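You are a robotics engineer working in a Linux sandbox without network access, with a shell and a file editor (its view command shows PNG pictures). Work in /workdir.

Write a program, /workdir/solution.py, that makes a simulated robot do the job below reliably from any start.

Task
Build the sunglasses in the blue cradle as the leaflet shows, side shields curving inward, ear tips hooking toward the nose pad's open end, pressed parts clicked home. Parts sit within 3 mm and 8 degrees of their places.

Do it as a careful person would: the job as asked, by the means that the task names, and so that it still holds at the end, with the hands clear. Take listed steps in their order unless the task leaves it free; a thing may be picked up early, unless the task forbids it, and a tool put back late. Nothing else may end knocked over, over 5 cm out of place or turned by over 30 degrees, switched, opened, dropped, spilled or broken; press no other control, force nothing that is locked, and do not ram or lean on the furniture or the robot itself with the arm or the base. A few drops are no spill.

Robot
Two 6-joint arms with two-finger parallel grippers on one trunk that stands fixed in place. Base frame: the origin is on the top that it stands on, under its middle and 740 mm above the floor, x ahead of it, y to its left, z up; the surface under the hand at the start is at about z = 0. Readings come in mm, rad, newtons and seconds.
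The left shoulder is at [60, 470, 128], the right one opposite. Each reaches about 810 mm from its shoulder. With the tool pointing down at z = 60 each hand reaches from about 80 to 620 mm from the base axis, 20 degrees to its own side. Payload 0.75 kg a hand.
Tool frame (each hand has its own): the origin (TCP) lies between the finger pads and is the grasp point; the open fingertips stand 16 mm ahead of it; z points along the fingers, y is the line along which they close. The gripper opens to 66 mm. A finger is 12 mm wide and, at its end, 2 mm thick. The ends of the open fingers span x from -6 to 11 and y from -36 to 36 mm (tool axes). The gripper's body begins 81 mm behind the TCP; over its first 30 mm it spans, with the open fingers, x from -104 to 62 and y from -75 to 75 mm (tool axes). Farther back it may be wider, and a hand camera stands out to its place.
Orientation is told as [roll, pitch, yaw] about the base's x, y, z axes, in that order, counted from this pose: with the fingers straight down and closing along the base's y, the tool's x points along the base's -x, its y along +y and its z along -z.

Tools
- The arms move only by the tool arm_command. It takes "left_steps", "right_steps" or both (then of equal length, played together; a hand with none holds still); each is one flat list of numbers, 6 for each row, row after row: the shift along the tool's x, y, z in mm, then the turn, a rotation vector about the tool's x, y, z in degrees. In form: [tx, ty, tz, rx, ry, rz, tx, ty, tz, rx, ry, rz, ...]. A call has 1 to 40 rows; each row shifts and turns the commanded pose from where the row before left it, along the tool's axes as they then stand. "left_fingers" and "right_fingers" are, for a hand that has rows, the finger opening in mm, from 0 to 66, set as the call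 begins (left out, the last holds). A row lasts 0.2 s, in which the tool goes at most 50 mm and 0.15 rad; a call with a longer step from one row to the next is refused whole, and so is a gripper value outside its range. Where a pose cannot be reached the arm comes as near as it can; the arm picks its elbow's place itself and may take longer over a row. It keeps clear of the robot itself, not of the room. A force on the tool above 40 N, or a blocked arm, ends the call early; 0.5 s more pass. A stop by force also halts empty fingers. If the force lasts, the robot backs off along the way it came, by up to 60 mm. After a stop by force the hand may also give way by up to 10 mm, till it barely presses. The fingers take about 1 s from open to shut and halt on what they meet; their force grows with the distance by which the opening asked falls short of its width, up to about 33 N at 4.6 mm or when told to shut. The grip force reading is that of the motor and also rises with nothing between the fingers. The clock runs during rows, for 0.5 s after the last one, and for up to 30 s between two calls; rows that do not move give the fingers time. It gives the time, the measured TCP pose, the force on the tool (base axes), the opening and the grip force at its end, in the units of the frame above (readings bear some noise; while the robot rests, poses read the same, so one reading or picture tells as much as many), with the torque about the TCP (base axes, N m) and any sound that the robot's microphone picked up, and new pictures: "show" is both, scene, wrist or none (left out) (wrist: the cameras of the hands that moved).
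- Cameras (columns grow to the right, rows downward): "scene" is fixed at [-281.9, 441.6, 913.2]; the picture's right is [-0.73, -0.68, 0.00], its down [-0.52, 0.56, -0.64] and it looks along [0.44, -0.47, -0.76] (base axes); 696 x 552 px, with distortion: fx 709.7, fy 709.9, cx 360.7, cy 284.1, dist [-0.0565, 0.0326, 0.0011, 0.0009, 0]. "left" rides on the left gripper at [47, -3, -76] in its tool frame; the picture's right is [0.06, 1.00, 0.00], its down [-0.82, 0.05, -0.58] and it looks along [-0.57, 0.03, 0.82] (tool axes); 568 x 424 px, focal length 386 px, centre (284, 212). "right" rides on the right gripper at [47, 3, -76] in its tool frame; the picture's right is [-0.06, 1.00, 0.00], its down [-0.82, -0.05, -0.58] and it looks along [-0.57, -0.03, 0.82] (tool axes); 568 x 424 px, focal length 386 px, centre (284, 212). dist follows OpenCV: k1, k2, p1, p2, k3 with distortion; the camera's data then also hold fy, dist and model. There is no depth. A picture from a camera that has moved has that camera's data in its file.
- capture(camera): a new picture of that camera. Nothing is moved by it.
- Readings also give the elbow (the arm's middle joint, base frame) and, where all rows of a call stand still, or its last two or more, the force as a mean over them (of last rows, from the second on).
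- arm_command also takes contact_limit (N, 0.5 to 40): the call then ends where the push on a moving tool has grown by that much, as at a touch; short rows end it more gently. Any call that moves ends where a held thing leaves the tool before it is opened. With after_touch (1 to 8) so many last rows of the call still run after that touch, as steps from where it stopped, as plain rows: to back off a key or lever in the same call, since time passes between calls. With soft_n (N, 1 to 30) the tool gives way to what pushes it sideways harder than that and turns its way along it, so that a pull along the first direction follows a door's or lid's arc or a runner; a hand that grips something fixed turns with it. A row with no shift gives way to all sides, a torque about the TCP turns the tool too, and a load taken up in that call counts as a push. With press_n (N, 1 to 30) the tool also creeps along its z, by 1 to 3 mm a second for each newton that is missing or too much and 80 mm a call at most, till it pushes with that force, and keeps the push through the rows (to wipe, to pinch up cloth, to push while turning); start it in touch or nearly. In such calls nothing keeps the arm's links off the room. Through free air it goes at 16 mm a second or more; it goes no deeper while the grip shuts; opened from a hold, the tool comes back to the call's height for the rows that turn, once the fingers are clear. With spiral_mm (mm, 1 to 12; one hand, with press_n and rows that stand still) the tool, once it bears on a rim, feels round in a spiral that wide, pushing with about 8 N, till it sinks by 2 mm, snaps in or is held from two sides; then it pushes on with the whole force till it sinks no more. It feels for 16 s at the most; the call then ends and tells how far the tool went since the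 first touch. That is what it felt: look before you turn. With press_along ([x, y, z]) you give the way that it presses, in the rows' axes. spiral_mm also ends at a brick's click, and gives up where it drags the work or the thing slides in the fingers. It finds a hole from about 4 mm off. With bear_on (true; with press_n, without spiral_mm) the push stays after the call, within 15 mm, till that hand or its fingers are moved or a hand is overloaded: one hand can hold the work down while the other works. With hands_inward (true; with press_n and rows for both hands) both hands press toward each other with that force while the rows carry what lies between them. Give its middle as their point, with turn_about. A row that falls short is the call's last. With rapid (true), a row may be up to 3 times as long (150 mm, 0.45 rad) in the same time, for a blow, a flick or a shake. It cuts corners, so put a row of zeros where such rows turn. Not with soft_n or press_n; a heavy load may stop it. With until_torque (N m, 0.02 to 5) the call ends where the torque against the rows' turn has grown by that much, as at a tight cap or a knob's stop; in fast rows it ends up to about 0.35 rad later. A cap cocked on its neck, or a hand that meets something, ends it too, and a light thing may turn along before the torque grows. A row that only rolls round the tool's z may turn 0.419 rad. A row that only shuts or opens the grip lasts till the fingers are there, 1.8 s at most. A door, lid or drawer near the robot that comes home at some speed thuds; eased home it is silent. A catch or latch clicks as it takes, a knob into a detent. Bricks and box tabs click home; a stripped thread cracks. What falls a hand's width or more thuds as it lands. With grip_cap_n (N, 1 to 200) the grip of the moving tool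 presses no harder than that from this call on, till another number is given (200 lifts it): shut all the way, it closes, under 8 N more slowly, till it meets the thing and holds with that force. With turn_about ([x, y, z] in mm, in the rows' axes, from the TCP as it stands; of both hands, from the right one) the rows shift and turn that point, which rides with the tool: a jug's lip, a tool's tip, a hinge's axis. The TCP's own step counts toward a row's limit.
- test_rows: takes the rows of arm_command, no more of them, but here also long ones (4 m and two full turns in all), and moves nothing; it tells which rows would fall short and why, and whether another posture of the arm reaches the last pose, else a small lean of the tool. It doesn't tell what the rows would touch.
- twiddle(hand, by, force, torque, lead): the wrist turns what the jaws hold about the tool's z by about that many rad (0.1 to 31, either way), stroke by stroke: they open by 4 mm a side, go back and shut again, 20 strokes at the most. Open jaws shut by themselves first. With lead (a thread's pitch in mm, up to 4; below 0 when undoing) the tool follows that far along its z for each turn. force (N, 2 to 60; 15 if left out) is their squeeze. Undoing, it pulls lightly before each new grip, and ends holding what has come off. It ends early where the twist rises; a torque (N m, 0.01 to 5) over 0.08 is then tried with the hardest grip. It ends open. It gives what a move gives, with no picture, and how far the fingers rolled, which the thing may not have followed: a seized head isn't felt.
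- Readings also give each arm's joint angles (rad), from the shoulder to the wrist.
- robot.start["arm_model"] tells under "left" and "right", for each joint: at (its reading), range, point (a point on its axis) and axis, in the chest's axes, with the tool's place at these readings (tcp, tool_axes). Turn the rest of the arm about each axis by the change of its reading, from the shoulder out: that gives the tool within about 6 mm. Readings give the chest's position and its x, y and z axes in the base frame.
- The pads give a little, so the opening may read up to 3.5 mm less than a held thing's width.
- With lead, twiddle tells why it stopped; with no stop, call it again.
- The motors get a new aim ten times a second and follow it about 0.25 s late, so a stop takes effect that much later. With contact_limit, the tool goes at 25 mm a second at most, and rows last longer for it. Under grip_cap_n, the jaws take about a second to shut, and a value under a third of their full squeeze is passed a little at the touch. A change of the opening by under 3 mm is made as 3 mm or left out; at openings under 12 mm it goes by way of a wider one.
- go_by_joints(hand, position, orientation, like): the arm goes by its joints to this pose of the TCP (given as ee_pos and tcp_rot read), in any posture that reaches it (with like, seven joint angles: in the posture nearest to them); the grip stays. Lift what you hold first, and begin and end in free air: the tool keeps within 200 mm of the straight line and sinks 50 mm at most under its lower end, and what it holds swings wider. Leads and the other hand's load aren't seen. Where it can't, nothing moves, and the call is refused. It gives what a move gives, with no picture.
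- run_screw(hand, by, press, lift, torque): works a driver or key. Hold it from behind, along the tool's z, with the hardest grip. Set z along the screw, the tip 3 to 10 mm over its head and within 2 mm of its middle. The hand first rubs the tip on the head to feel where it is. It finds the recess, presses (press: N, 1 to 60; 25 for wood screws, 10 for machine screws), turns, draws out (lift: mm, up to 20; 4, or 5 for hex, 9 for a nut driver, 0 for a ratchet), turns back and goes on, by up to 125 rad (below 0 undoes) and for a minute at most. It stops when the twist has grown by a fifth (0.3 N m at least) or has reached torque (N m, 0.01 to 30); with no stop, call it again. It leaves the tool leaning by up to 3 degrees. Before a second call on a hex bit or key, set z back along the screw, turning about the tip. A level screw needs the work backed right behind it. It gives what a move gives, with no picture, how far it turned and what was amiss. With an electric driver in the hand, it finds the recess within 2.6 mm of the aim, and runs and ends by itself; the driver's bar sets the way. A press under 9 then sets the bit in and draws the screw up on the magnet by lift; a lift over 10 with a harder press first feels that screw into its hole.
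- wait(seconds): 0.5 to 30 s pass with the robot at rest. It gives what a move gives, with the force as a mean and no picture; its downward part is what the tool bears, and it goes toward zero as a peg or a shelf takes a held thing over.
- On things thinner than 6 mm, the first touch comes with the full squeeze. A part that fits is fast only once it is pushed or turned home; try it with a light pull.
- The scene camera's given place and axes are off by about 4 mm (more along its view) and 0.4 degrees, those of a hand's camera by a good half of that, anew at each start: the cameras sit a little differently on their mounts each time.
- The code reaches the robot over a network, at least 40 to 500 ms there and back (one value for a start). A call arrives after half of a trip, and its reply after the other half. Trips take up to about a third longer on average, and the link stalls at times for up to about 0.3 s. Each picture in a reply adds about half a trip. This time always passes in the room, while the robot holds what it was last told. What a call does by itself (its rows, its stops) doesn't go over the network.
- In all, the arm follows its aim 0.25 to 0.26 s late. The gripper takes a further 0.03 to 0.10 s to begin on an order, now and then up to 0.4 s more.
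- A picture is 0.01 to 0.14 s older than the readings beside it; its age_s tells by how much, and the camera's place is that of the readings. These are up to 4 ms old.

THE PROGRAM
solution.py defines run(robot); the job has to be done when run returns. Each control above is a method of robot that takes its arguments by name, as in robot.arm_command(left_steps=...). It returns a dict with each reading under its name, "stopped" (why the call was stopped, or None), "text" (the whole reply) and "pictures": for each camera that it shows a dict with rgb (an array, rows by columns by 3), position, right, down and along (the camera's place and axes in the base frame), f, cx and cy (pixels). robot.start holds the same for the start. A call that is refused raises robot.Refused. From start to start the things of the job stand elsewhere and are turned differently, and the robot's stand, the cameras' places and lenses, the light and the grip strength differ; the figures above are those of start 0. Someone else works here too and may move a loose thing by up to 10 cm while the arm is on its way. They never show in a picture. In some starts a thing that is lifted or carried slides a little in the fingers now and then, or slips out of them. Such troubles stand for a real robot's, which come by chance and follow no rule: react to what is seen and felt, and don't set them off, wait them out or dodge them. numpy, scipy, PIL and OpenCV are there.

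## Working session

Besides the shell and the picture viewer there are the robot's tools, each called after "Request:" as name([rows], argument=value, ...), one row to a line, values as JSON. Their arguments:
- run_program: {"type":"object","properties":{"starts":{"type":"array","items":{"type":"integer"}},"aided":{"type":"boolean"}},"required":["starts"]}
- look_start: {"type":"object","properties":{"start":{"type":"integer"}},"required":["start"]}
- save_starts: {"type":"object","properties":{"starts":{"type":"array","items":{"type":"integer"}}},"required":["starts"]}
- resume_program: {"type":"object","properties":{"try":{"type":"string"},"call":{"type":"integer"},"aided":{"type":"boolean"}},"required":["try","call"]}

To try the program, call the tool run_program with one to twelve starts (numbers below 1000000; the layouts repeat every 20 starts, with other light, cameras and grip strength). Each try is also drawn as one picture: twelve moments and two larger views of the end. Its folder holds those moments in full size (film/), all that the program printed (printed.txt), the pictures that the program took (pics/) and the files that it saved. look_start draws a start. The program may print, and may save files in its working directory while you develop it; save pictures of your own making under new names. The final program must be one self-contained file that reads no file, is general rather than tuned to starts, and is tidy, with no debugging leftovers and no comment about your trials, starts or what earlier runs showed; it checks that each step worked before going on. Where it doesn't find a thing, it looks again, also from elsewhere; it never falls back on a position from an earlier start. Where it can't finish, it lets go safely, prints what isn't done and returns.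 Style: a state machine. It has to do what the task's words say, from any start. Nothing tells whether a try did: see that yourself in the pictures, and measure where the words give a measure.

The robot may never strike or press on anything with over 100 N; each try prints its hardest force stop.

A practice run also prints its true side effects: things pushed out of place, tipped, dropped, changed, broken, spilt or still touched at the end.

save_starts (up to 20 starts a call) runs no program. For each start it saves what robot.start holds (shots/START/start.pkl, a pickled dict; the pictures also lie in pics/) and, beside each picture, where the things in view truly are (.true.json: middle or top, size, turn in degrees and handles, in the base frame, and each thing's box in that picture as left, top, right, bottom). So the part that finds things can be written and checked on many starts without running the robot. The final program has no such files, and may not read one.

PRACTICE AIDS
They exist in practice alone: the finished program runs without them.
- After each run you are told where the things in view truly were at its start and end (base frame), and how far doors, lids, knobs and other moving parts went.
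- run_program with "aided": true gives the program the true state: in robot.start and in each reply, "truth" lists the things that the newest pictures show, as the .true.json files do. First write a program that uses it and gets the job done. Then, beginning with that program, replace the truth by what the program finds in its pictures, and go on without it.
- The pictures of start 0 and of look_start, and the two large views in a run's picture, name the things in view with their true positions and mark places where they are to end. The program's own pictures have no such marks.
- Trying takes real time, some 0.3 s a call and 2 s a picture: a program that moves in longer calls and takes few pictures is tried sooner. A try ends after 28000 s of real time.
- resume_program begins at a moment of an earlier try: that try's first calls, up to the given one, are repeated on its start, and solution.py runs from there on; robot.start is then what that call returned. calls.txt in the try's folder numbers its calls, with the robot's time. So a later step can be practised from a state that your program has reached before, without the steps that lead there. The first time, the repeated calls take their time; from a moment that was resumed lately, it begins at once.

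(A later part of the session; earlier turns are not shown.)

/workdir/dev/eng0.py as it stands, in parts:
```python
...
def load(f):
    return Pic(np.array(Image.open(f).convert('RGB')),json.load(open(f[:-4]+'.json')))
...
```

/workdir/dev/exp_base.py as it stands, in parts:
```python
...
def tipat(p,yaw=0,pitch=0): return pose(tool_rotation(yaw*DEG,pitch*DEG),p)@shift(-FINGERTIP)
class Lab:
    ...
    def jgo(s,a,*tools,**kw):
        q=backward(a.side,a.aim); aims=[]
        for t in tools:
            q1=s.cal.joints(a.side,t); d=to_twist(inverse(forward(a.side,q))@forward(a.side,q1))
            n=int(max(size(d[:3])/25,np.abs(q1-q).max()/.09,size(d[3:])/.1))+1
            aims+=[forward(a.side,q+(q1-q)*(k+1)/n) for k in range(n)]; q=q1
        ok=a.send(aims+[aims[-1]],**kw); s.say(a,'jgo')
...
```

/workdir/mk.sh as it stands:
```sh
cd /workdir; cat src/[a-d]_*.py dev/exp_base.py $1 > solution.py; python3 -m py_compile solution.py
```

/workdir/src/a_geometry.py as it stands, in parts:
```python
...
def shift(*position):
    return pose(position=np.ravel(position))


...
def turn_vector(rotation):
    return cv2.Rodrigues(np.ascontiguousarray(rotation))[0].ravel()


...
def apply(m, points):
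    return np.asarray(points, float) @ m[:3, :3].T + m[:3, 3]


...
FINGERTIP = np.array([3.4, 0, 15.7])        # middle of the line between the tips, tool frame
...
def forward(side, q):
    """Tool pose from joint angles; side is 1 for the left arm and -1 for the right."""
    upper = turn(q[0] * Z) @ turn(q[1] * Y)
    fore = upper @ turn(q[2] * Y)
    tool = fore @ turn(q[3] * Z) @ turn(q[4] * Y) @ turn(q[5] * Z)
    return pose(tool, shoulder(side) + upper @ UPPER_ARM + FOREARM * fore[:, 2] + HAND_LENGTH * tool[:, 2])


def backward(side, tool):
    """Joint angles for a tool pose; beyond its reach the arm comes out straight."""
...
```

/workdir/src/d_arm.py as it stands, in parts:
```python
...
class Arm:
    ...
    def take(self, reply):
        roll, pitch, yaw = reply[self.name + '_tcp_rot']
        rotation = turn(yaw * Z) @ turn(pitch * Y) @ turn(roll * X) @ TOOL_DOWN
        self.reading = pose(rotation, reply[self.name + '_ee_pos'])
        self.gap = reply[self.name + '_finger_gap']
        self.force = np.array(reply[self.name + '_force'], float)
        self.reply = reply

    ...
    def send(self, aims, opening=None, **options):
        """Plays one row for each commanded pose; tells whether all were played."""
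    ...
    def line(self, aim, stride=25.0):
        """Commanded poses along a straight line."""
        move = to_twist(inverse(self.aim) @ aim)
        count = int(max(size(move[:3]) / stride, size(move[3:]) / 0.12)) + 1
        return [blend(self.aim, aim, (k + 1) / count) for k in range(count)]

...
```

```bash
cd /workdir; cat > dev/e3.py <<'EOF'
def run(robot):
    L=Lab(robot); a=L.arms['right']
    L.jgo(a,tipat([195,-60,190])); L.jgo(a,tipat([195,-60,150]))
    D=[]; q0=backward(a.side,a.aim); T0=a.aim.copy()
    def rec(tag):
        e=apply(a.reading,FINGERTIP)-apply(a.aim,FINGERTIP); r=turn_vector(a.reading[:3,:3]@a.aim[:3,:3].T)*1e3
        print(f"{tag:8s} {a.reply['time_s']:6.1f} aim",apply(a.aim,FINGERTIP)-apply(T0,FINGERTIP),'pos',apply(a.reading,FINGERTIP)-apply(T0,FINGERTIP),'rot',r.round(0),'dq',((backward(a.side,a.reading)-q0)*1e3).round(1),'F',a.force)
    for k in range(10): a.send([a.aim]); rec('zero')
    for k in range(12): a.send([shift(0,0,.02*(-1)**k)@a.aim]); rec('tiny')
    for k in range(12): a.send([shift(0,0,.3*(-1)**k)@a.aim]); rec('.3')
    for k in range(12): a.send([shift(0,0,-1)@a.aim]); rec('down1')
    for k in range(8): a.send(a.line(shift(0,0,-1.99)@a.aim,.25)); rec('down2s')
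    for k in range(12): a.send([shift(.3,0,0)@a.aim]); rec('x.3')
    for k in range(12): a.send([shift(0,.3,0)@a.aim]); rec('y.3')
    for k in range(4): a.take(robot.wait(seconds=2)); rec('wait')
    a.send([a.aim],press_n=3); rec('press'); print(a.reply['text'])
    a.send([a.aim]); rec('zero')
    a.send([a.aim]); rec('zero')
EOF
sh mk.sh dev/e3.py
```

```text
(no output)
```

Request:
run_program(starts=[0], aided=true)

```text
start 0: the program ran to its end; ended at 105 s after 87 calls; force stops 0; side effects: none; picture: runs/010_start0/film.png
truly, at the start (base frame, mm): black side shield middle [132.0, 35.0, 20.0], turned 50.0 degrees; black side shield middle [261.0, 64.0, 20.0], turned 47.0 degrees; brown lens middle [120.0, 100.0, 23.0], turned -90.0 degrees; red temple arm middle [230.0, -163.0, 59.0], turned -90.0 degrees; yellow ear tip middle [222.0, 175.0, 39.0], turned -90.0 degrees; brown lens middle [120.0, -160.0, 23.0], turned -90.0 degrees; blue temple arm middle [230.0, 107.0, 59.0], turned -90.0 degrees; green ear tip middle [222.0, -235.0, 39.0], turned -90.0 degrees; orange nose pad middle [265.0, 193.0, 14.0], turned -91.0 degrees; white frame front middle [195.0, -30.0, 24.0], turned -90.0 degrees; sunglasses board middle [175.0, -30.0, 17.0], turned -90.0 degrees; sunglasses leaflet middle [514.0, -69.0, 133.0], turned -79.0 degrees
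truly, at the end (base frame, mm): black side shield middle [132.0, 35.0, 20.0], turned 50.0 degrees; black side shield middle [261.0, 64.0, 20.0], turned 47.0 degrees; brown lens middle [120.0, 100.0, 23.0], turned -90.0 degrees; red temple arm middle [230.0, -163.0, 59.0], turned -90.0 degrees; yellow ear tip middle [222.0, 175.0, 39.0], turned -90.0 degrees; brown lens middle [120.0, -160.0, 23.0], turned -90.0 degrees; blue temple arm middle [230.0, 107.0, 59.0], turned -90.0 degrees; green ear tip middle [222.0, -235.0, 39.0], turned -90.0 degrees; orange nose pad middle [265.0, 193.0, 14.0], turned -91.0 degrees; white frame front middle [195.0, -30.0, 24.0], turned -90.0 degrees; sunglasses board middle [175.0, -30.0, 17.0], turned -90.0 degrees; sunglasses leaflet middle [514.0, -69.0, 133.0], turned -79.0 degrees
-27.92] pos [  3.61   0.77 -22.72] rot [ 5. -7.  2.] dq [ -4.8  13.6  56.7  -5.1 -77.4  -5.8] F [-4.4 -9.7 -1.1]
y.3        88.2 aim [  3.6    2.7  -27.92] pos [  3.71   0.9  -22.62] rot [ 7. -7.  2.] dq [ -5.3  12.7  57.7  -4.4 -79.4  -6.4] F [-4.  -9.9 -1. ]
y.3        89.3 aim [  3.6    3.   -27.92] pos [  3.71   1.   -22.62] rot [ 7. -7.  2.] dq [ -5.2  13.1  57.2  -4.4 -79.2  -6.3] F [-4.  -5.6 -1.7]
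y.3        90.3 aim [  3.6    3.3  -27.92] pos [  3.71   1.1  -22.62] rot [ 7. -7.  2.] dq [ -5.1  13.4  56.8  -4.4 -79.1  -6.3] F [-2.5 -4.8 -0.4]
y.3        91.3 aim [  3.6    3.6  -27.92] pos [  3.71   1.7  -22.72] rot [ 7. -7.  2.] dq [ -4.7  15.3  54.2  -4.4 -78.5  -5.8] F [ -3.3 -10.9  -2.3]
wait       94.0 aim [  3.6    3.6  -27.92] pos [  3.81   2.   -22.72] rot [ 7. -7.  2.] dq [ -4.7  16.4  52.7  -4.4 -78.   -5.8] F [-1.5 -4.9  0.2]
wait       96.7 aim [  3.6    3.6  -27.92] pos [  3.81   2.1  -22.82] rot [ 7. -7.  2.] dq [ -4.6  16.8  52.5  -4.4 -78.1  -5.7] F [-2.1 -5.7 -0.4]
wait       99.5 aim [  3.6    3.6  -27.92] pos [  3.81   2.2  -22.82] rot [ 7. -7.  2.] dq [ -4.5  17.1  52.   -4.4 -78.   -5.7] F [-2.  -4.4 -0.9]
wait      102.2 aim [  3.6    3.6  -27.92] pos [  4.11   2.2  -22.72] rot [ 7. -7.  2.] dq [ -5.2  17.4  51.3  -4.4 -77.5  -6.3] F [-0.4 -3.9 -0.9]
press     103.2 aim [  3.6    3.6  -27.92] pos [  4.11   2.2  -22.72] rot [ 7. -7.  2.] dq [ -5.2  17.4  51.3  -4.4 -77.5  -6.3] F [-0.5 -2.9  2.1]
time_s: 103.2
left_ee_pos: [364.7, 435.4, 273.9]
left_tcp_rot: [0.005, 0.016, 0.0]
left_force: [-0.5, 0.4, -0.8]
left_wrist_torque: [0.0, -0.01, -0.04]
left_finger_gap: 65.9
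left_grasp_force: 0.0
left_joint angles: [0.115, -0.154, 0.0, 1.592, -0.003, 1.723, 0.113]
left_elbow: [72.9, 469.0, 434.2]
right_ee_pos: [202.4, -57.9, 143.0]
right_tcp_rot: [0.007, -0.007, 0.002]
right_force: [-0.5, -2.9, 2.1]
right_wrist_torque: [-0.22, 0.04, 0.0]
right_finger_gap: 65.9
right_grasp_force: 0.1
right_joint angles: [1.241, 0.279, 0.0, 1.484, -0.003, 1.37, 1.237]
right_elbow: [105.0, -338.0, 400.0]
right joints allow a turn about the tool's z of: [1.745, -4.189]
chest position: [-0.0, 0.0, 128.0]
chest axes: [[1.0, 0.0, 0.0], [0.0, 1.0, 0.0], [0.0, 0.0, 1.0]]
zero      104.2 aim [  3.6    3.6  -27.92] pos [  4.11   2.2  -22.82] rot [ 7. -7.  2.] dq [ -5.2  17.4  51.5  -4.4 -77.8  -6.3] F [-2.2 -3.2  1.3]
zero      105.1 aim [  3.6    3.6  -27.92] pos [  4.11   2.3  -22.82] rot [ 7. -7.  2.] dq [ -5.1  17.7  51.   -4.4 -77.7  -6.3] F [-1.  -4.   1.8]
```

```bash
cd /workdir; head -80 runs/010_start0/printed.txt | cut -c1-170
```

```text
jgo          t=3.3 tip [194.77 -60.08 186.51] lag [ 0.2 -0.1  3.5] F [ 6.  15.6  5.8] gap 65.9 gf 0.1  
jgo          t=4.7 tip [194.86 -59.44 152.39] lag [ 0.2 -0.5 -2.4] F [2.5 7.2 4.4] gap 65.9 gf 0.0  
zero        5.6 aim [0. 0. 0.] pos [-0.14  0.56  2.29] rot [ 4. -4.  2.] dq [ 2.  -3.  -3.3 -2.5  1.3  0.3] F [1.6 7.2 3.1]
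zero        6.6 aim [0. 0. 0.] pos [-0.14  0.42  2.19] rot [ 2. -4.  2.] dq [ 2.2 -2.  -4.5 -3.2  3.3  0.6] F [3.1 6.6 3.4]
zero        7.6 aim [0. 0. 0.] pos [-0.14  0.32  2.09] rot [ 2. -4.  2.] dq [ 2.1 -2.3 -3.7 -3.2  2.8  0.5] F [2.6 6.6 3.4]
zero        8.6 aim [0. 0. 0.] pos [-0.14  0.32  1.99] rot [ 2. -4.  2.] dq [ 2.1 -2.3 -3.4 -3.2  2.5  0.5] F [1.3 5.3 2.1]
zero        9.5 aim [0. 0. 0.] pos [-0.14  0.32  1.99] rot [ 2. -4.  2.] dq [ 2.1 -2.3 -3.4 -3.2  2.5  0.5] F [2.3 5.8 3.3]
zero       10.5 aim [0. 0. 0.] pos [-0.14  0.22  1.89] rot [ 2. -4.  2.] dq [ 2.  -2.5 -2.7 -3.2  2.1  0.4] F [1.5 4.9 2.4]
zero       11.4 aim [0. 0. 0.] pos [-0.14  0.22  1.89] rot [ 2. -4.  2.] dq [ 2.  -2.5 -2.7 -3.2  2.1  0.4] F [1.4 5.2 2.2]
zero       12.4 aim [0. 0. 0.] pos [-0.34  0.22  1.79] rot [ 2. -4.  2.] dq [ 2.5 -2.7 -2.1 -3.2  1.6  0.9] F [1.7 4.3 1.8]
zero       13.3 aim [0. 0. 0.] pos [-0.34  0.22  1.79] rot [ 2. -4.  2.] dq [ 2.5 -2.7 -2.1 -3.2  1.6  0.9] F [1.7 4.1 1.6]
zero       14.3 aim [0. 0. 0.] pos [-0.34  0.22  1.79] rot [ 2. -4.  2.] dq [ 2.5 -2.7 -2.1 -3.2  1.6  0.9] F [1.3 4.1 1.8]
tiny       15.3 aim [0.   0.   0.02] pos [-0.34  0.22  1.69] rot [ 2. -4.  2.] dq [ 2.5 -2.7 -1.8 -3.2  1.3  0.9] F [1.5 3.6 0.3]
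tiny       16.2 aim [0. 0. 0.] pos [-0.34  0.12  1.69] rot [ 2. -4.  2.] dq [ 2.4 -3.  -1.3 -3.2  1.2  0.8] F [0.7 2.6 0.4]
tiny       17.2 aim [0.   0.   0.02] pos [-0.34  0.12  1.69] rot [ 2. -4.  2.] dq [ 2.4 -3.  -1.3 -3.2  1.2  0.8] F [1.9 2.9 1.9]
tiny       18.2 aim [0. 0. 0.] pos [-0.34  0.12  1.69] rot [ 2. -4.  2.] dq [ 2.4 -3.  -1.3 -3.2  1.2  0.8] F [0.5 3.2 1.4]
tiny       19.1 aim [0.   0.   0.02] pos [-0.34  0.12  1.69] rot [ 2. -4.  2.] dq [ 2.4 -3.  -1.3 -3.2  1.2  0.8] F [0.9 2.9 1.3]
tiny       20.1 aim [0. 0. 0.] pos [-0.34  0.12  1.69] rot [ 2. -4.  2.] dq [ 2.4 -3.  -1.3 -3.2  1.2  0.8] F [1.8 1.1 1.7]
tiny       21.1 aim [0.   0.   0.02] pos [-0.34  0.12  1.69] rot [ 2. -4.  2.] dq [ 2.4 -3.  -1.3 -3.2  1.2  0.8] F [1.2 1.6 0.1]
tiny       22.0 aim [0. 0. 0.] pos [-0.34  0.02  1.59] rot [ 2. -4.  2.] dq [ 2.3 -3.3 -0.6 -3.2  0.7  0.7] F [1.8 2.7 1.1]
tiny       23.0 aim [0.   0.   0.02] pos [-0.34  0.02  1.59] rot [ 2. -4.  2.] dq [ 2.3 -3.3 -0.6 -3.2  0.7  0.7] F [0.2 2.  0.9]
tiny       24.0 aim [0. 0. 0.] pos [-0.34  0.02  1.59] rot [ 2. -4.  2.] dq [ 2.3 -3.3 -0.6 -3.2  0.7  0.7] F [1.  2.6 1.7]
tiny       24.9 aim [0.   0.   0.02] pos [-0.34  0.02  1.59] rot [ 2. -4.  2.] dq [ 2.3 -3.3 -0.6 -3.2  0.7  0.7] F [0.9 2.3 0.5]
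tiny       25.9 aim [0. 0. 0.] pos [-0.34  0.02  1.59] rot [ 2. -4.  2.] dq [ 2.3 -3.3 -0.6 -3.2  0.7  0.7] F [0.3 2.7 0. ]
.3         26.9 aim [0.  0.  0.3] pos [-0.34  0.02  1.59] rot [ 2. -4.  2.] dq [ 2.3 -3.3 -0.6 -3.2  0.7  0.7] F [0.4 1.7 0. ]
.3         27.8 aim [0. 0. 0.] pos [-0.34  0.02  1.59] rot [ 2. -4.  2.] dq [ 2.3 -3.3 -0.6 -3.2  0.7  0.7] F [2.8 7.1 2.8]
.3         28.8 aim [0.  0.  0.3] pos [-0.34 -0.08  1.59] rot [ 2. -4.  2.] dq [ 2.3 -3.6 -0.1 -3.2  0.6  0.6] F [0.9 5.5 2.2]
.3         29.8 aim [0. 0. 0.] pos [-0.22  0.16  1.38] rot [ 4. -5.  2.] dq [ 2.3 -4.3  1.5 -3.5 -2.6  0.7] F [2.5 7.7 4.6]
.3         30.7 aim [0.  0.  0.3] pos [-0.22  0.06  1.28] rot [ 4. -5.  2.] dq [ 2.3 -4.6  2.3 -3.5 -3.1  0.7] F [2.  6.2 3.3]
.3         31.7 aim [0. 0. 0.] pos [-0.12  0.16  0.98] rot [ 4. -5.  2.] dq [ 2.1 -4.   2.5 -3.5 -3.9  0.5] F [2.4 6.5 3.3]
.3         32.6 aim [0.  0.  0.3] pos [-0.12  0.16  0.88] rot [ 4. -5.  2.] dq [ 2.1 -4.   2.8 -3.5 -4.2  0.5] F [2.1 5.8 2.3]
.3         33.6 aim [0. 0. 0.] pos [-0.12  0.06  0.88] rot [ 4. -5.  2.] dq [ 2.  -4.3  3.2 -3.5 -4.3  0.5] F [0.9 5.4 3. ]
.3         34.6 aim [0.  0.  0.3] pos [-0.12  0.06  0.78] rot [ 4. -5.  2.] dq [ 2.  -4.3  3.5 -3.5 -4.6  0.5] F [1.6 4.8 1.7]
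.3         35.6 aim [0. 0. 0.] pos [-0.12  0.06  0.68] rot [ 4. -5.  2.] dq [ 2.  -4.2  3.8 -3.5 -5.   0.5] F [2.2 6.1 2.7]
.3         36.5 aim [0.  0.  0.3] pos [-0.12  0.06  0.58] rot [ 4. -5.  2.] dq [ 2.  -4.2  4.  -3.5 -5.3  0.5] F [2.1 6.9 3.6]
.3         37.5 aim [0. 0. 0.] pos [-0.12 -0.04  0.48] rot [ 4. -5.  2.] dq [ 2.  -4.5  4.8 -3.5 -5.7  0.4] F [2.2 6.5 3.2]
down1      38.5 aim [ 0.  0. -1.] pos [-0.22 -0.24 -0.02] rot [ 4. -5.  2.] dq [ 2.  -5.   7.3 -3.5 -7.7  0.5] F [3.  7.5 4.4]
down1      39.4 aim [ 0.  0. -2.] pos [-0.22 -0.24 -0.22] rot [ 4. -5.  2.] dq [ 2.  -4.9  7.8 -3.5 -8.3  0.5] F [2.3 7.5 3.6]
down1      40.4 aim [ 0.  0. -3.] pos [-0.22 -0.34 -0.92] rot [ 4. -5.  2.] dq [  2.   -4.9  10.2  -3.5 -10.6   0.4] F [2.7 6.6 3. ]
down1      41.3 aim [ 0.  0. -4.] pos [-0.12 -0.23 -1.22] rot [ 5. -5.  2.] dq [  1.7  -5.   11.3  -3.2 -12.6   0.1] F [2.2 4.5 3.7]
down1      42.3 aim [ 0.  0. -5.] pos [-0.02 -0.74 -3.22] rot [ 4. -5.  2.] dq [  1.2  -5.   18.   -3.5 -18.4  -0.3] F [2.5 6.1 3.2]
down1      43.3 aim [ 0.  0. -6.] pos [ 0.08 -0.54 -3.62] rot [ 4. -5.  2.] dq [  1.2  -4.   17.9  -3.5 -19.3  -0.4] F [1.2 5.3 3.3]
down1      44.2 aim [ 0.  0. -7.] pos [-0.32 -0.33 -4.42] rot [ 5. -5.  2.] dq [  2.   -4.1  20.7  -3.2 -23.    0.5] F [1.8 4.9 3.4]
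down1      45.2 aim [ 0.  0. -8.] pos [-0.32 -0.33 -4.62] rot [ 5. -5.  2.] dq [  2.   -4.   21.2  -3.2 -23.6   0.5] F [2.  4.  3.9]
down1      46.1 aim [ 0.  0. -9.] pos [ 0.21  0.23 -4.72] rot [ 9. -7.  2.] dq [  1.6  -4.8  22.8  -3.8 -28.8   0.1] F [0.8 3.7 5.1]
down1      47.1 aim [  0.   0. -10.] pos [ 0.21  0.23 -5.32] rot [ 9. -7.  2.] dq [  1.6  -4.5  24.4  -3.8 -30.7   0.1] F [-0.4  1.4  4.2]
down1      48.0 aim [  0.   0. -11.] pos [ 0.31  0.79 -5.62] rot [12. -7.  1.] dq [  1.3  -4.5  25.5  -2.8 -34.6   0.7] F [0.5 1.2 4.7]
down1      49.0 aim [  0.   0. -12.] pos [ 0.11  0.79 -6.42] rot [12. -7.  1.] dq [  1.7  -4.3  27.9  -2.8 -37.2   1.1] F [0.5 2.4 5.3]
down2s     51.4 aim [  0.     0.   -13.99] pos [ 0.01 -0.15 -9.32] rot [10. -7.  1.] dq [  1.6  -4.6  38.   -3.5 -45.1   1.1] F [0.8 2.5 4.2]
down2s     53.8 aim [  0.     0.   -15.98] pos [ -0.29  -0.26 -11.42] rot [ 9. -7.  1.] dq [  2.3  -3.4  43.4  -3.8 -50.7   1.9] F [0.  3.  3.7]
down2s     56.1 aim [  0.     0.   -17.97] pos [ -0.09   0.15 -11.82] rot [10. -7.  1.] dq [  2.   -2.3  43.2  -3.5 -52.6   1.6] F [ 0.  -0.1  3.5]
down2s     58.5 aim [  0.     0.   -19.96] pos [ -0.19  -0.25 -14.02] rot [10. -7.  1.] dq [  2.   -2.5  50.8  -3.5 -60.1   1.5] F [1.3 1.5 4.3]
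down2s     60.8 aim [  0.     0.   -21.95] pos [ -0.16   0.28 -14.33] rot [12. -9.  2.] dq [  2.9  -2.4  51.8  -4.8 -63.6   1.7] F [0.8 1.5 4.2]
down2s     63.2 aim [  0.     0.   -23.94] pos [  0.01   0.35 -16.72] rot [10. -7.  2.] dq [  2.    1.3  54.5  -3.5 -67.5   0.6] F [-1.7 -4.2  1.4]
down2s     65.6 aim [  0.     0.   -25.93] pos [ -0.09   0.15 -19.02] rot [10. -7.  2.] dq [  2.    1.9  61.3  -3.5 -75.    0.7] F [-0.1  2.5  4.2]
down2s     67.9 aim [  0.     0.   -27.92] pos [ -0.39  -0.6  -21.52] rot [ 7. -7.  2.] dq [  2.6   2.9  68.4  -4.5 -80.2   1.5] F [1.  4.4 4.4]
x.3        68.9 aim [  0.3    0.   -27.92] pos [ -0.39  -0.6  -21.72] rot [ 7. -7.  2.] dq [  2.6   3.   68.9  -4.5 -80.8   1.5] F [0.4 1.8 3.3]
x.3        69.9 aim [  0.6    0.   -27.92] pos [ -0.39  -1.03 -22.02] rot [ 5. -7.  2.] dq [  2.6   3.2  69.6  -5.1 -79.8   1.6] F [1.6 4.4 3.6]
x.3        70.9 aim [  0.9    0.   -27.92] pos [ -0.29  -1.03 -22.12] rot [ 5. -7.  2.] dq [  2.4   3.4  69.7  -5.1 -80.1   1.4] F [-2.5 -5.7 -0.9]
x.3        71.8 aim [  1.2    0.   -27.92] pos [ -0.29  -1.03 -22.12] rot [ 5. -7.  2.] dq [  2.4   3.4  69.7  -5.1 -80.1   1.4] F [-1.5 -4.   0. ]
x.3        72.8 aim [  1.5    0.   -27.92] pos [ -0.19  -0.93 -22.12] rot [ 5. -7.  2.] dq [  2.2   3.8  69.1  -5.1 -79.9   1.3] F [-1.3 -3.5 -0.2]
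x.3        73.8 aim [  1.8    0.   -27.92] pos [ -0.09  -1.03 -22.12] rot [ 5. -7.  2.] dq [  2.    3.6  69.4  -5.1 -80.    1. ] F [-1.4 -3.4  1.5]
x.3        74.7 aim [  2.1    0.   -27.92] pos [  1.01  -1.33 -22.42] rot [ 5. -7.  2.] dq [ -0.7   4.   69.8  -5.1 -80.8  -1.7] F [-1.4 -1.7  0.6]
x.3        75.7 aim [  2.4    0.   -27.92] pos [  1.01  -1.33 -22.52] rot [ 5. -7.  2.] dq [ -0.7   4.1  70.   -5.1 -81.1  -1.7] F [-1.5 -0.6  0.3]
x.3        76.6 aim [  2.7    0.   -27.92] pos [  1.11  -1.33 -22.52] rot [ 5. -7.  2.] dq [ -0.9   4.2  69.9  -5.1 -81.1  -1.9] F [-2.7 -7.1 -1.2]
x.3        77.6 aim [  3.     0.   -27.92] pos [  1.31  -1.33 -22.52] rot [ 5. -7.  2.] dq [ -1.4   4.4  69.6  -5.1 -81.   -2.3] F [-2.6 -5.1 -0.3]
x.3        78.6 aim [  3.3    0.   -27.92] pos [  1.41  -1.33 -22.52] rot [ 5. -7.  2.] dq [ -1.6   4.5  69.4  -5.1 -80.9  -2.6] F [-2.  -4.9 -0.5]
x.3        79.5 aim [  3.6    0.   -27.92] pos [  2.31  -1.73 -22.42] rot [ 5. -7.  2.] dq [ -3.9   4.2  69.6  -5.1 -80.8  -4.9] F [ -3.6 -10.9  -2.4]
y.3        80.5 aim [  3.6    0.3  -27.92] pos [  2.61  -1.7  -22.32] rot [ 7. -7.  2.] dq [ -4.8   3.2  70.7  -4.4 -82.8  -6. ] F [-3.6 -7.1 -1.5]
y.3        81.4 aim [  3.6    0.6  -27.92] pos [  3.01  -0.6  -22.62] rot [ 7. -7.  2.] dq [ -4.9   7.3  65.8  -4.4 -81.9  -6. ] F [ -3.6 -11.4  -3.3]
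y.3        82.4 aim [  3.6    0.9  -27.92] pos [  3.11  -0.5  -22.52] rot [ 7. -7.  2.] dq [ -5.    7.6  64.9  -4.4 -81.4  -6.2] F [ -3.8 -10.5  -2.2]
y.3        83.4 aim [  3.6    1.2  -27.92] pos [  3.41   0.53 -21.72] rot [ 9. -7.  2.] dq [ -5.2   9.3  59.7  -3.8 -79.8  -6.5] F [ -4.2 -10.4  -3.7]
y.3        84.4 aim [  3.6    1.5  -27.92] pos [  3.51   0.6  -21.92] rot [ 7. -7.  2.] dq [ -5.1  11.1  57.7  -4.4 -77.7  -6.2] F [-2.9 -8.1 -0.7]
y.3        85.3 aim [  3.6    1.8  -27.92] pos [  3.51   0.7  -21.92] rot [ 7. -7.  2.] dq [ -5.   11.4  57.2  -4.4 -77.6  -6.1] F [-3.1 -7.9 -0.4]
y.3        86.3 aim [  3.6    2.1  -27.92] pos [  3.61   0.8  -22.02] rot [ 7. -7.  2.] dq [ -5.1  11.9  56.9  -4.4 -77.7  -6.3] F [-2.9 -7.7 -1.5]
y.3        87.3 aim [  3.6    2.4  -27.92] pos [  3.61   0.77 -22.72] rot [ 5. -7.  2.] dq [ -4.8  13.6  56.7  -5.1 -77.4  -5.8] F [-4.4 -9.7 -1.1]
y.3        88.2 aim [  3.6    2.7  -27.92] pos [  3.71   0.9  -22.62] rot [ 7. -7.  2.] dq [ -5.3  12.7  57.7  -4.4 -79.4  -6.4] F [-4.  -9.9 -1. ]
y.3        89.3 aim [  3.6    3.   -27.92] pos [  3.71   1.   -22.62] rot [ 7. -7.  2.] dq [ -5.2  13.1  57.2  -4.4 -79.2  -6.3] F [-4.  -5.6 -1.7]
y.3        90.3 aim [  3.6    3.3  -27.92] pos [  3.71   1.1  -22.62] rot [ 7. -7.  2.] dq [ -5.1  13.4  56.8  -4.4 -79.1  -6.3] F [-2.5 -4.8 -0.4]
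y.3        91.3 aim [  3.6    3.6  -27.92] pos [  3.71   1.7  -22.72] rot [ 7. -7.  2.] dq [ -4.7  15.3  54.2  -4.4 -78.5  -5.8] F [ -3.3 -10.9  -2.3]
```

```bash
cd /workdir; python3 -c "
import pickle,numpy as np
np.set_printoptions(precision=1,suppress=True,linewidth=200)
D=pickle.load(open('runs/009_start0/d.pkl','rb'))
for d in D[:75]+D[93:118]: print(f'{d[0]:8s} {d[1]:6.1f} {d[2][0]:5.0f}',' '.join(f'{v:6.0f}' for v in d[5]),'|',' '.join(f'{v:6.0f}' for v in d[5]-d[2]),'|',' '.join(f'{v:6.1f}' for v in d[3]-d[5]))
"
```

```text
ramp0       5.6     0      5    -12     -5     -5      4      3 |      5    -12     -5     -5      4      3 |   -1.5   -0.5   -0.0   -0.8   -0.8   -0.3
ramp0       6.6     0      5    -12     -5     -5      4      3 |      5    -12     -5     -5      4      3 |   -1.4   -0.1   -0.0   -1.1   -0.2   -0.1
ramp0       7.6     0      5    -12     -5     -5      4      3 |      5    -12     -5     -5      4      3 |   -1.3    0.7   -0.5   -1.1   -0.5   -0.0
ramp2       8.6     2      3     -8     -3     -2      3     -1 |      1    -10     -5     -4      1     -3 |   -0.1    0.0   -0.1   -1.1   -0.4    2.5
ramp2       9.5     4      3     -8      5     -2     -1     -1 |     -1    -12      1     -6     -5     -5 |   -0.3   -0.1    0.7   -1.4    0.1    2.5
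ramp2      10.5     6      3     -8      9      3     -3     -1 |     -3    -14      3     -3     -9     -7 |   -0.3    0.3   -0.8   -0.8    1.7    3.2
ramp2      11.4     8      6     -7      9      3      3      5 |     -2    -15      1     -5     -5     -3 |    0.1    1.0   -0.4   -1.0   -1.4    0.7
ramp2      12.4    10     10     -5     11      3      3      8 |      0    -15      1     -7     -7     -2 |   -0.5    0.6   -1.3   -0.3    1.3    0.9
ramp2      13.3    12     13     -3     16      3      3     12 |      1    -15      4     -9     -9      0 |    0.7   -0.8    0.4   -1.5   -1.2    1.4
ramp2      14.3    14     17     -1     16      3      4     15 |      3    -15      2    -11    -10      1 |   -0.5    0.1   -1.7   -0.4    1.3    0.8
ramp2      15.3    16     17      0     18     12      6     13 |      1    -16      2     -4    -10     -3 |   -0.4   -0.8   -0.6    0.3   -0.5    0.6
ramp2      16.2    18     17      0     23     12      6     19 |     -1    -18      5     -6    -12      1 |   -0.5    2.7   -1.8    0.2    1.4    0.4
ramp2      17.2    20     17      6     23     12     10     22 |     -3    -14      3     -8    -10      2 |    0.4    0.1    0.1    0.7   -0.7    1.1
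ramp2      18.2    22     22      7     24     12     10     27 |      0    -15      2    -10    -12      5 |    0.3    0.6    1.6    0.2   -1.9    1.0
ramp2      19.1    24     22     14     24     16     17     27 |     -2    -10      0     -8     -7      3 |    1.0    0.6    0.8   -2.3    0.7    1.1
ramp2      20.1    26     26     14     26     19     17     27 |      0    -12      0     -7     -9      1 |   -0.5    0.7    1.2   -0.4    0.3    2.2
ramp2      21.1    28     29     16     28     19     17     31 |      1    -12      0     -9    -11      3 |    0.1    0.8   -0.2   -0.8    0.4    1.8
ramp2      22.2    30     31     25     30     21     25     33 |      1     -5      0     -9     -5      3 |   -0.5   -1.0   -0.6   -0.0   -0.4    1.2
ramp2      23.2    32     31     25     30     24     27     33 |     -1     -7     -2     -8     -5      1 |    0.9   -1.2   -0.3   -0.2   -1.0    1.7
ramp2      24.1    34     34     25     35     26     27     36 |      0     -9      1     -8     -7      2 |    1.1   -1.1   -0.1   -1.1   -0.9    0.5
ramp2      25.1    36     36     25     40     30     27     36 |      0    -11      4     -6     -9      0 |   -0.3    0.4   -0.8   -1.2    0.1    1.7
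ramp2      26.1    38     38     28     40     30     32     40 |      0    -10      2     -8     -6      2 |   -0.1    1.1   -1.5   -1.1    1.2   -1.4
ramp2      27.0    40     40     28     40     33     32     41 |      0    -12      0     -7     -8      1 |   -0.7   -0.0    0.4   -0.6    0.1   -0.1
ramp-2     28.0    38     40     28     40     33     32     40 |      2    -10      2     -5     -6      2 |   -0.6   -0.2    1.4   -0.5   -0.7    1.1
ramp-2     28.9    36     40     28     40     33     32     40 |      4     -8      4     -3     -4      4 |   -1.1   -0.3    1.9   -0.6   -1.1    0.6
ramp-2     29.9    34     36     28     40     31     32     38 |      2     -6      6     -3     -2      4 |    1.1   -0.2    2.3    0.2   -1.9    1.1
ramp-2     31.0    32     36     28     40     26     32     38 |      4     -4      8     -6      0      6 |    0.6    0.2    1.0   -1.4   -0.2    0.4
ramp-2     32.0    30     34     28     40     26     31     36 |      4     -2     10     -4      1      6 |    1.3    0.4   -0.2   -0.9   -1.1    1.1
ramp-2     33.0    28     33     28     40     23     25     34 |      5      0     12     -5     -3      6 |    0.1    1.0   -0.5   -1.3   -0.1    0.9
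ramp-2     33.9    26     29     28     33     23     25     33 |      3      2      7     -3     -1      7 |    1.6    0.8   -0.6   -2.8   -0.2    1.1
ramp-2     34.9    24     29     28     31     19     22     31 |      5      4      7     -5     -2      7 |    1.0    1.0   -0.2   -1.3    0.6    2.3
ramp-2     35.9    22     26     28     31     19     22     27 |      4      6      9     -3      0      5 |    0.1    0.2   -0.8   -1.1    0.1    2.4
ramp-2     36.8    20     22     28     30     16     18     22 |      2      8     10     -4     -2      2 |   -0.3   -0.4    0.5   -0.7   -0.1    1.8
ramp-2     37.8    18     19     28     30     16     17     19 |      1     10     12     -2     -1      1 |    0.9   -0.6    0.1   -1.7    0.4    1.4
ramp-2     38.7    16     19     27     30     16     10     17 |      3     11     14      0     -6      1 |    0.4    0.9   -2.1   -1.1    2.1    2.8
ramp-2     39.7    14     19     27     26      9     10     17 |      5     13     12     -5     -4      3 |   -0.6    0.1   -0.2   -0.6    0.5    0.6
ramp-2     40.7    12     15     23     24      9      8     15 |      3     11     12     -3     -4      3 |    1.5    1.0    1.4   -1.2   -0.4    1.0
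ramp-2     41.7    10     13     21     23      9      6     13 |      3     11     13     -1     -4      3 |    1.6   -0.1    0.4   -1.6   -0.5    1.4
ramp-2     42.7     8     12     21     19      9      6     12 |      4     13     11      1     -2      4 |    0.3    0.2   -0.6   -0.9    1.3    1.0
ramp-2     43.6     6     12     18     18      2      6     12 |      6     12     12     -4      0      6 |   -0.1   -1.0    0.4   -1.5   -2.5    1.6
ramp-2     44.6     4     10     16     16      2      4      8 |      6     12     12     -2      0      4 |   -1.1    0.0   -0.3    0.2    0.6    2.2
ramp-2     45.5     2      6     16     11      2      4      6 |      4     14      9      0      2      4 |   -0.2   -0.9    0.4   -0.2   -1.5    1.2
ramp-2     46.5     0      1     14     11      2      3      1 |      1     14     11      2      3      1 |   -0.3    0.3   -1.2    0.2   -0.1    1.1
ramp-2     47.4    -2     -1     11      9     -2     -4      1 |      1     13     11      0     -2      3 |    1.2   -2.1    2.8   -0.9   -2.3    1.9
ramp-2     48.4    -4     -2      9     -2     -7     -4     -1 |      2     13      2     -3      0      3 |    0.8    0.7    0.8   -1.8    0.1    1.9
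ramp-2     49.4    -6     -4      9     -2     -9     -4     -4 |      2     15      4     -3      2      2 |    0.7   -0.9    1.6    0.7   -1.0    0.7
ramp-2     50.3    -8     -4      7     -3     -7     -8     -4 |      4     15      5      1      0      4 |    0.9    1.1   -1.6   -1.9    1.7    1.0
ramp-2     51.3   -10     -4      6     -5    -14     -8     -4 |      6     16      5     -4      2      6 |    1.2   -0.9    1.6   -1.3   -0.2    0.7
ramp-2     52.3   -12     -6      2     -5    -14    -10     -6 |      6     14      7     -2      2      6 |    1.3    0.6    0.3   -0.4   -1.5    0.6
ramp-2     53.2   -14     -9     -1     -5    -14    -11    -11 |      5     13      9      0      3      3 |   -1.0    0.4   -0.2   -0.5    0.0    0.3
ramp-2     54.2   -16    -11     -5     -5    -16    -20    -13 |      5     11     11      0     -4      3 |    1.1   -0.5   -0.7   -1.6   -0.9    1.9
ramp-2     55.1   -18    -13     -7     -9    -16    -20    -14 |      5     11      9      2     -2      4 |    0.6    0.8   -0.4   -1.4   -0.8    0.2
ramp-2     56.1   -20    -14     -7    -14    -21    -22    -14 |      6     13      6     -1     -2      6 |   -0.4    0.3    0.3   -0.9   -0.3    1.0
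ramp2      57.1   -18    -14     -8    -14    -21    -25    -16 |      4     10      4     -3     -7      2 |   -1.1   -0.2    0.6   -0.5   -1.2    2.2
ramp2      58.2   -16    -14     -8    -12    -21    -24    -16 |      2      8      4     -5     -8      0 |   -1.1   -0.0   -0.4   -1.2   -0.6   -0.7
ramp2      59.2   -14    -14     -8    -10    -17    -24    -16 |      0      6      4     -3    -10     -2 |    0.2   -0.3   -0.8   -3.0    0.9    3.3
ramp2      60.2   -12    -13     -8     -9    -17    -22    -13 |     -1      4      3     -5    -10     -1 |    0.7   -0.8   -0.6   -1.6    0.8    0.5
ramp2      61.1   -10    -11     -8     -9    -17    -15    -11 |     -1      2      1     -7     -5     -1 |    0.6   -1.0   -0.9   -1.6    1.5    1.4
ramp2      62.1    -8     -6    -10     -3    -17    -15     -7 |      2     -2      5     -9     -7      1 |    0.4    0.1    0.9   -1.6   -2.1    2.3
ramp2      63.0    -6     -6    -10     -2    -10    -15     -7 |      0     -4      4     -4     -9     -1 |    0.8    0.1    0.7   -1.7   -1.2    2.3
ramp2      64.1    -4     -6    -10     -2    -10    -15     -7 |     -2     -6      2     -6    -11     -3 |    1.0   -0.2    1.6   -1.7   -1.7    2.4
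ramp2      65.0    -2     -4    -10      2     -5    -10     -6 |     -2     -8      4     -3     -8     -4 |   -0.6   -0.9    2.6   -2.2   -0.4    1.0
ramp2      66.0     0     -2    -10      4     -5    -10     -4 |     -2    -10      4     -5    -10     -4 |    0.7    0.6   -0.0   -1.7    0.9    1.1
ramp2      67.0     2     -1    -10      7     -2     -3     -4 |     -3    -12      5     -4     -5     -6 |    0.6    0.1    0.4   -0.6   -0.7    2.2
ramp2      68.1     4      3    -10     11     -2     -4      1 |     -1    -14      7     -6     -8     -3 |   -0.0    0.1    0.5   -1.5   -0.9    2.8
ramp2      69.1     6      3     -8     11      3     -4      6 |     -3    -14      5     -3    -10      0 |   -1.0   -1.1   -0.4   -0.5    0.7    0.4
ramp2      70.1     8      8     -7     12      3     -3     12 |      0    -15      4     -5    -11      4 |   -0.2    0.4    0.4    0.2    0.8    0.0
ramp2      71.0    10     10     -1     12      3      1     15 |      0    -11      2     -7     -9      5 |    0.2   -0.9   -0.2   -0.7    0.6   -0.4
ramp2      72.0    12     10      0     12      3      3     15 |     -2    -12      0     -9     -9      3 |    1.6    0.7    0.6   -1.9    0.0    3.3
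ramp2      72.9    14     12      4     12      7      8     15 |     -2    -10     -2     -7     -6      1 |    0.5    0.9    0.4   -0.7   -0.6    0.9
ramp2      73.9    16     13      6     14     12      8     17 |     -3    -10     -2     -4     -8      1 |   -0.4   -0.0   -1.3   -0.9    0.3    0.8
ramp2      74.8    18     13      7     19     12      8     19 |     -5    -11      1     -6    -10      1 |    1.1   -0.9    0.5   -0.2   -0.4    1.1
ramp2      75.8    20     17      9     21     12      8     22 |     -3    -11      1     -8    -12      2 |    0.7   -1.0    0.4   -0.8   -1.4    1.7
ramp-5     76.8    15     17      9     21     12     10     20 |      2     -6      6     -3     -5      5 |    0.2    0.1   -0.4    0.4   -0.2    0.9
ramp-5     77.7    10     15      9     18      9     10     19 |      5     -1      8     -1      0      9 |   -0.3   -0.5   -0.1   -1.1   -1.0   -1.4
ramp-1     96.2    19     17      7     24     14      4     15 |     -2    -12      5     -5    -15     -4 |   -0.1    0.2    0.7    0.9    1.1   -0.0
ramp-1     97.1    18     17      9     24     14     10     15 |     -1     -9      6     -4     -8     -3 |    0.2   -0.9    1.9   -0.3   -2.1    0.5
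ramp-1     98.1    17     17      9     24     14      8     15 |      0     -8      7     -3     -9     -2 |    0.3   -0.2    1.2   -0.3   -0.0    0.6
ramp-1     99.0    16     17      9     24     14      8     15 |      1     -7      8     -2     -8     -1 |    0.3   -0.1    1.4   -0.3   -0.3    0.6
ramp-1    100.0    15     17      9     24     14      8     15 |      2     -6      9     -1     -7      0 |    0.1    0.2    0.6   -0.3    0.2    0.4
ramp-1    100.9    14     17      9     24     10      6     15 |      3     -5     10     -4     -8      1 |    0.5    1.5   -1.1   -0.5    2.6    1.9
ramp-1    101.9    13     17      9     24     10      6     15 |      4     -4     11     -3     -7      2 |    1.0    0.3    0.7   -2.0   -0.4    2.8
ramp-1    102.9    12     15      9     23     10      6     13 |      3     -3     11     -2     -6      1 |   -0.1    0.7   -0.4   -2.1    1.2    3.7
ramp-1    103.8    11     13      9     21     10      3     12 |      2     -2     10     -1     -8      1 |   -0.4    0.4    1.4   -0.8   -1.0   -0.9
ramp-1    104.8    10     12      9     21     10      3     12 |      2     -1     11      0     -7      2 |    0.2    0.5    0.9   -0.8   -0.6   -1.3
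ramp-1    105.9     9     12      9     19      7      3     10 |      3      0     10     -2     -6      1 |   -0.2    0.4    0.9   -0.5   -0.2    2.0
ramp-1    106.8     8     12      9     19      5      3     10 |      4      1     11     -3     -5      2 |   -0.6   -0.3    1.3   -0.3   -1.3    2.1
ramp-1    107.8     7     12      9     19      5      3     10 |      5      2     12     -2     -4      3 |   -0.9    0.4   -0.2   -0.3   -0.6   -0.2
ramp-1    108.8     6     12      9     19      3     -1     10 |      6      3     13     -3     -7      4 |   -0.4   -1.0    1.1   -1.0   -2.3    1.1
ramp-1    109.8     5     10      9     18      3     -1     10 |      5      4     13     -2     -6      5 |    0.0   -0.7    2.0   -1.0   -2.5    1.4
ramp-1    110.7     4      8      9     18      3     -1      8 |      4      5     14     -1     -5      4 |    0.9   -0.4    0.9   -1.1   -1.7    2.4
ramp-1    111.7     3      8      9     18      0     -1      8 |      5      6     15     -3     -4      5 |    1.8   -0.1   -1.0   -1.3    0.1    2.0
ramp-1    112.7     2      8      7     18      0     -3      8 |      6      5     16     -2     -5      6 |    1.2    1.0   -0.2   -0.8    0.4    1.3
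ramp-1    113.7     1      8      7     14     -2     -3      8 |      7      6     13     -3     -4      7 |    0.7    1.8   -0.3   -0.3    1.2    1.3
ramp-1    114.7     0      8      7     14     -3     -3      8 |      8      7     14     -3     -3      8 |    0.8    0.6   -0.3   -1.8   -0.3    2.0
ramp-1    115.6    -1      3      7     11     -5     -3      3 |      4      8     12     -4     -2      4 |    0.8   -0.1   -0.0   -1.1   -0.3    2.2
ramp-1    116.8    -2      3      7      7     -5     -3      3 |      5      9      9     -3     -1      5 |    0.1   -1.1    1.5   -1.1   -0.9   -0.5
ramp-1    117.7    -3      3      7      7     -7     -3      3 |      6     10     10     -4      0      6 |   -0.6   -1.1    0.6    0.9   -0.1   -1.1
ramp-1    118.7    -4     -1      6      5     -7     -4     -2 |      3     10      9     -3      0      2 |    1.0    0.5    1.5   -0.6   -1.0    1.8
ramp-1    119.6    -5     -1      6      5     -7    -13     -4 |      4     11     10     -2     -8      1 |   -0.2   -1.4    1.9    0.0   -0.7    0.5
```

```bash
cd /workdir; cat > dev/e3.py <<'EOF'
def run(robot):
    L=Lab(robot); a=L.arms['right']
    L.jgo(a,tipat([195,-60,190],20)); L.jgo(a,tipat([195,-60,150],20))
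    q0=backward(a.side,a.aim); T0=a.reading.copy(); c=np.zeros(6)
    def rec(tag):
        r=turn_vector(a.reading[:3,:3]@T0[:3,:3].T)*1e3
        J=(np.delete(a.reply['right_joint angles'],2)-q0)*1e3
        print(f"{tag:4s} c",c.round(1),'pos',(apply(a.reading,FINGERTIP)-apply(T0,FINGERTIP)).round(1),'J',J.round(0),'F',a.force,a.reply['right_wrist_torque'])
    for j in (4,3,0):
        for s,n in((.8,20),(-.8,28)):
            for k in range(n):
                c[j]+=s; a.send([forward(a.side,q0+c*1e-3)]); rec(f'q{j+1}')
EOF
sh mk.sh dev/e3.py
```

```text
(no output)
```

Request:
run_program(starts=[0], aided=true)

```text
start 0: the program ran to its end; ended at 144 s after 146 calls; force stops 0; side effects: none; picture: runs/011_start0/film.png
truly, at the start (base frame, mm): black side shield middle [132.0, 35.0, 20.0], turned 50.0 degrees; black side shield middle [261.0, 64.0, 20.0], turned 47.0 degrees; brown lens middle [120.0, 100.0, 23.0], turned -90.0 degrees; red temple arm middle [230.0, -163.0, 59.0], turned -90.0 degrees; yellow ear tip middle [222.0, 175.0, 39.0], turned -90.0 degrees; brown lens middle [120.0, -160.0, 23.0], turned -90.0 degrees; blue temple arm middle [230.0, 107.0, 59.0], turned -90.0 degrees; green ear tip middle [222.0, -235.0, 39.0], turned -90.0 degrees; orange nose pad middle [265.0, 193.0, 14.0], turned -91.0 degrees; white frame front middle [195.0, -30.0, 24.0], turned -90.0 degrees; sunglasses board middle [175.0, -30.0, 17.0], turned -90.0 degrees; sunglasses leaflet middle [514.0, -69.0, 133.0], turned -79.0 degrees
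truly, at the end (base frame, mm): black side shield middle [132.0, 35.0, 20.0], turned 50.0 degrees; black side shield middle [261.0, 64.0, 20.0], turned 47.0 degrees; brown lens middle [120.0, 100.0, 23.0], turned -90.0 degrees; red temple arm middle [230.0, -163.0, 59.0], turned -90.0 degrees; yellow ear tip middle [222.0, 175.0, 39.0], turned -90.0 degrees; brown lens middle [120.0, -160.0, 23.0], turned -90.0 degrees; blue temple arm middle [230.0, 107.0, 59.0], turned -90.0 degrees; green ear tip middle [222.0, -235.0, 39.0], turned -90.0 degrees; orange nose pad middle [265.0, 193.0, 14.0], turned -91.0 degrees; white frame front middle [195.0, -30.0, 24.0], turned -90.0 degrees; sunglasses board middle [175.0, -30.0, 17.0], turned -90.0 degrees; sunglasses leaflet middle [514.0, -69.0, 133.0], turned -79.0 degrees
 0.  -6.4 -6.4  0. ] pos [-2.1 -0.1 -0.3] J [ 13.  -8.  12. -12. -11.   2.] F [0.3 2.5 1.7] [-0.31, 0.18, -0.04]
q1   c [ 7.2  0.   0.  -6.4 -6.4  0. ] pos [-1.6 -0.3 -0.4] J [ 11.  -8.  12. -12. -13.  -0.] F [1.  4.  2.8] [-0.34, 0.18, -0.04]
q1   c [ 6.4  0.   0.  -6.4 -6.4  0. ] pos [-1.3 -0.3 -0.4] J [ 10.  -8.  12. -12. -13.  -2.] F [3.3 6.4 2.8] [-0.29, 0.21, -0.01]
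q1   c [ 5.6  0.   0.  -6.4 -6.4  0. ] pos [-1.3 -0.4 -0.5] J [ 10.  -8.  12. -12. -13.  -2.] F [1.7 5.4 2.2] [-0.32, 0.19, -0.05]
q1   c [ 4.8  0.   0.  -6.4 -6.4  0. ] pos [ 0.1 -0.7 -0.5] J [  6.  -8.  12.  -9. -13.  -2.] F [1.3 5.  2.6] [-0.37, 0.02, -0.01]
q1   c [ 4.   0.   0.  -6.4 -6.4  0. ] pos [ 0.3 -0.8 -0.5] J [  6.  -8.  12.  -9. -13.  -2.] F [-0.1  1.8  0.1] [0.12, 0.01, -0.02]
q1   c [ 3.2  0.   0.  -6.4 -6.4  0. ] pos [ 0.3 -0.8 -0.5] J [  6.  -8.  12.  -9. -13.  -2.] F [0.9 1.  0.1] [0.15, 0.03, -0.01]
q1   c [ 2.4  0.   0.  -6.4 -6.4  0. ] pos [ 0.3 -0.9 -0.5] J [  6.  -8.  12.  -9. -13.  -2.] F [-2.3 -3.4 -1.5] [0.19, -0.01, -0.02]
q1   c [ 1.6  0.   0.  -6.4 -6.4  0. ] pos [ 0.3 -0.8 -0.5] J [  6.  -8.  12.  -9. -13.  -2.] F [-1.2 -3.2 -2.2] [0.23, -0.02, -0.03]
q1   c [ 0.8  0.   0.  -6.4 -6.4  0. ] pos [ 0.3 -0.8 -0.4] J [  6.  -8.  12.  -9. -13.  -2.] F [-3.2 -8.1 -3.7] [0.32, -0.08, -0.03]
q1   c [-0.   0.   0.  -6.4 -6.4  0. ] pos [ 0.5 -0.7 -0.3] J [  4.  -8.  12.  -9. -13.   2.] F [-3.1 -8.4 -4.1] [0.34, -0.01, 0.02]
q1   c [-0.8  0.   0.  -6.4 -6.4  0. ] pos [ 0.6 -0.6 -0.2] J [  4.  -8.  10.  -9. -13.   2.] F [-3.  -7.3 -3.9] [0.31, -0.09, 0.03]
q1   c [-1.6  0.   0.  -6.4 -6.4  0. ] pos [ 0.6 -0.6 -0. ] J [  4.  -8.  10.  -9. -13.   2.] F [-2.8 -8.  -3.4] [0.3, -0.01, 0.05]
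q1   c [-2.4  0.   0.  -6.4 -6.4  0. ] pos [ 1.3 -0.9 -0.1] J [  3.  -8.  10.  -9. -11.   2.] F [-3.8 -7.2 -3.1] [0.34, -0.04, 0.01]
q1   c [-3.2  0.   0.  -6.4 -6.4  0. ] pos [ 1.3 -0.8 -0. ] J [  3.  -8.  10.  -9. -11.   2.] F [-2.6 -7.  -2. ] [0.17, 0.01, 0.02]
q1   c [-4.   0.   0.  -6.4 -6.4  0. ] pos [ 2.4 -0.9 -0. ] J [  1.  -8.   8.  -9. -11.   2.] F [-2.1 -4.7 -1.7] [0.08, 0.02, -0.01]
q1   c [-4.8  0.   0.  -6.4 -6.4  0. ] pos [ 2.5 -0.9 -0. ] J [  1.  -8.   8.  -9. -11.   2.] F [-1.1 -4.4 -1.8] [0.09, 0.04, -0.01]
q1   c [-5.6  0.   0.  -6.4 -6.4  0. ] pos [ 3.2 -1.   0.1] J [ -1.  -8.   8.  -9. -11.  -0.] F [-2.7 -4.5 -1.3] [0.13, 0.02, -0.02]
q1   c [-6.4  0.   0.  -6.4 -6.4  0. ] pos [ 3.3 -0.9  0.6] J [ -1.  -8.   7.  -9. -11.  -0.] F [ -2.9 -10.   -3.8] [0.4, -0.07, -0.03]
```

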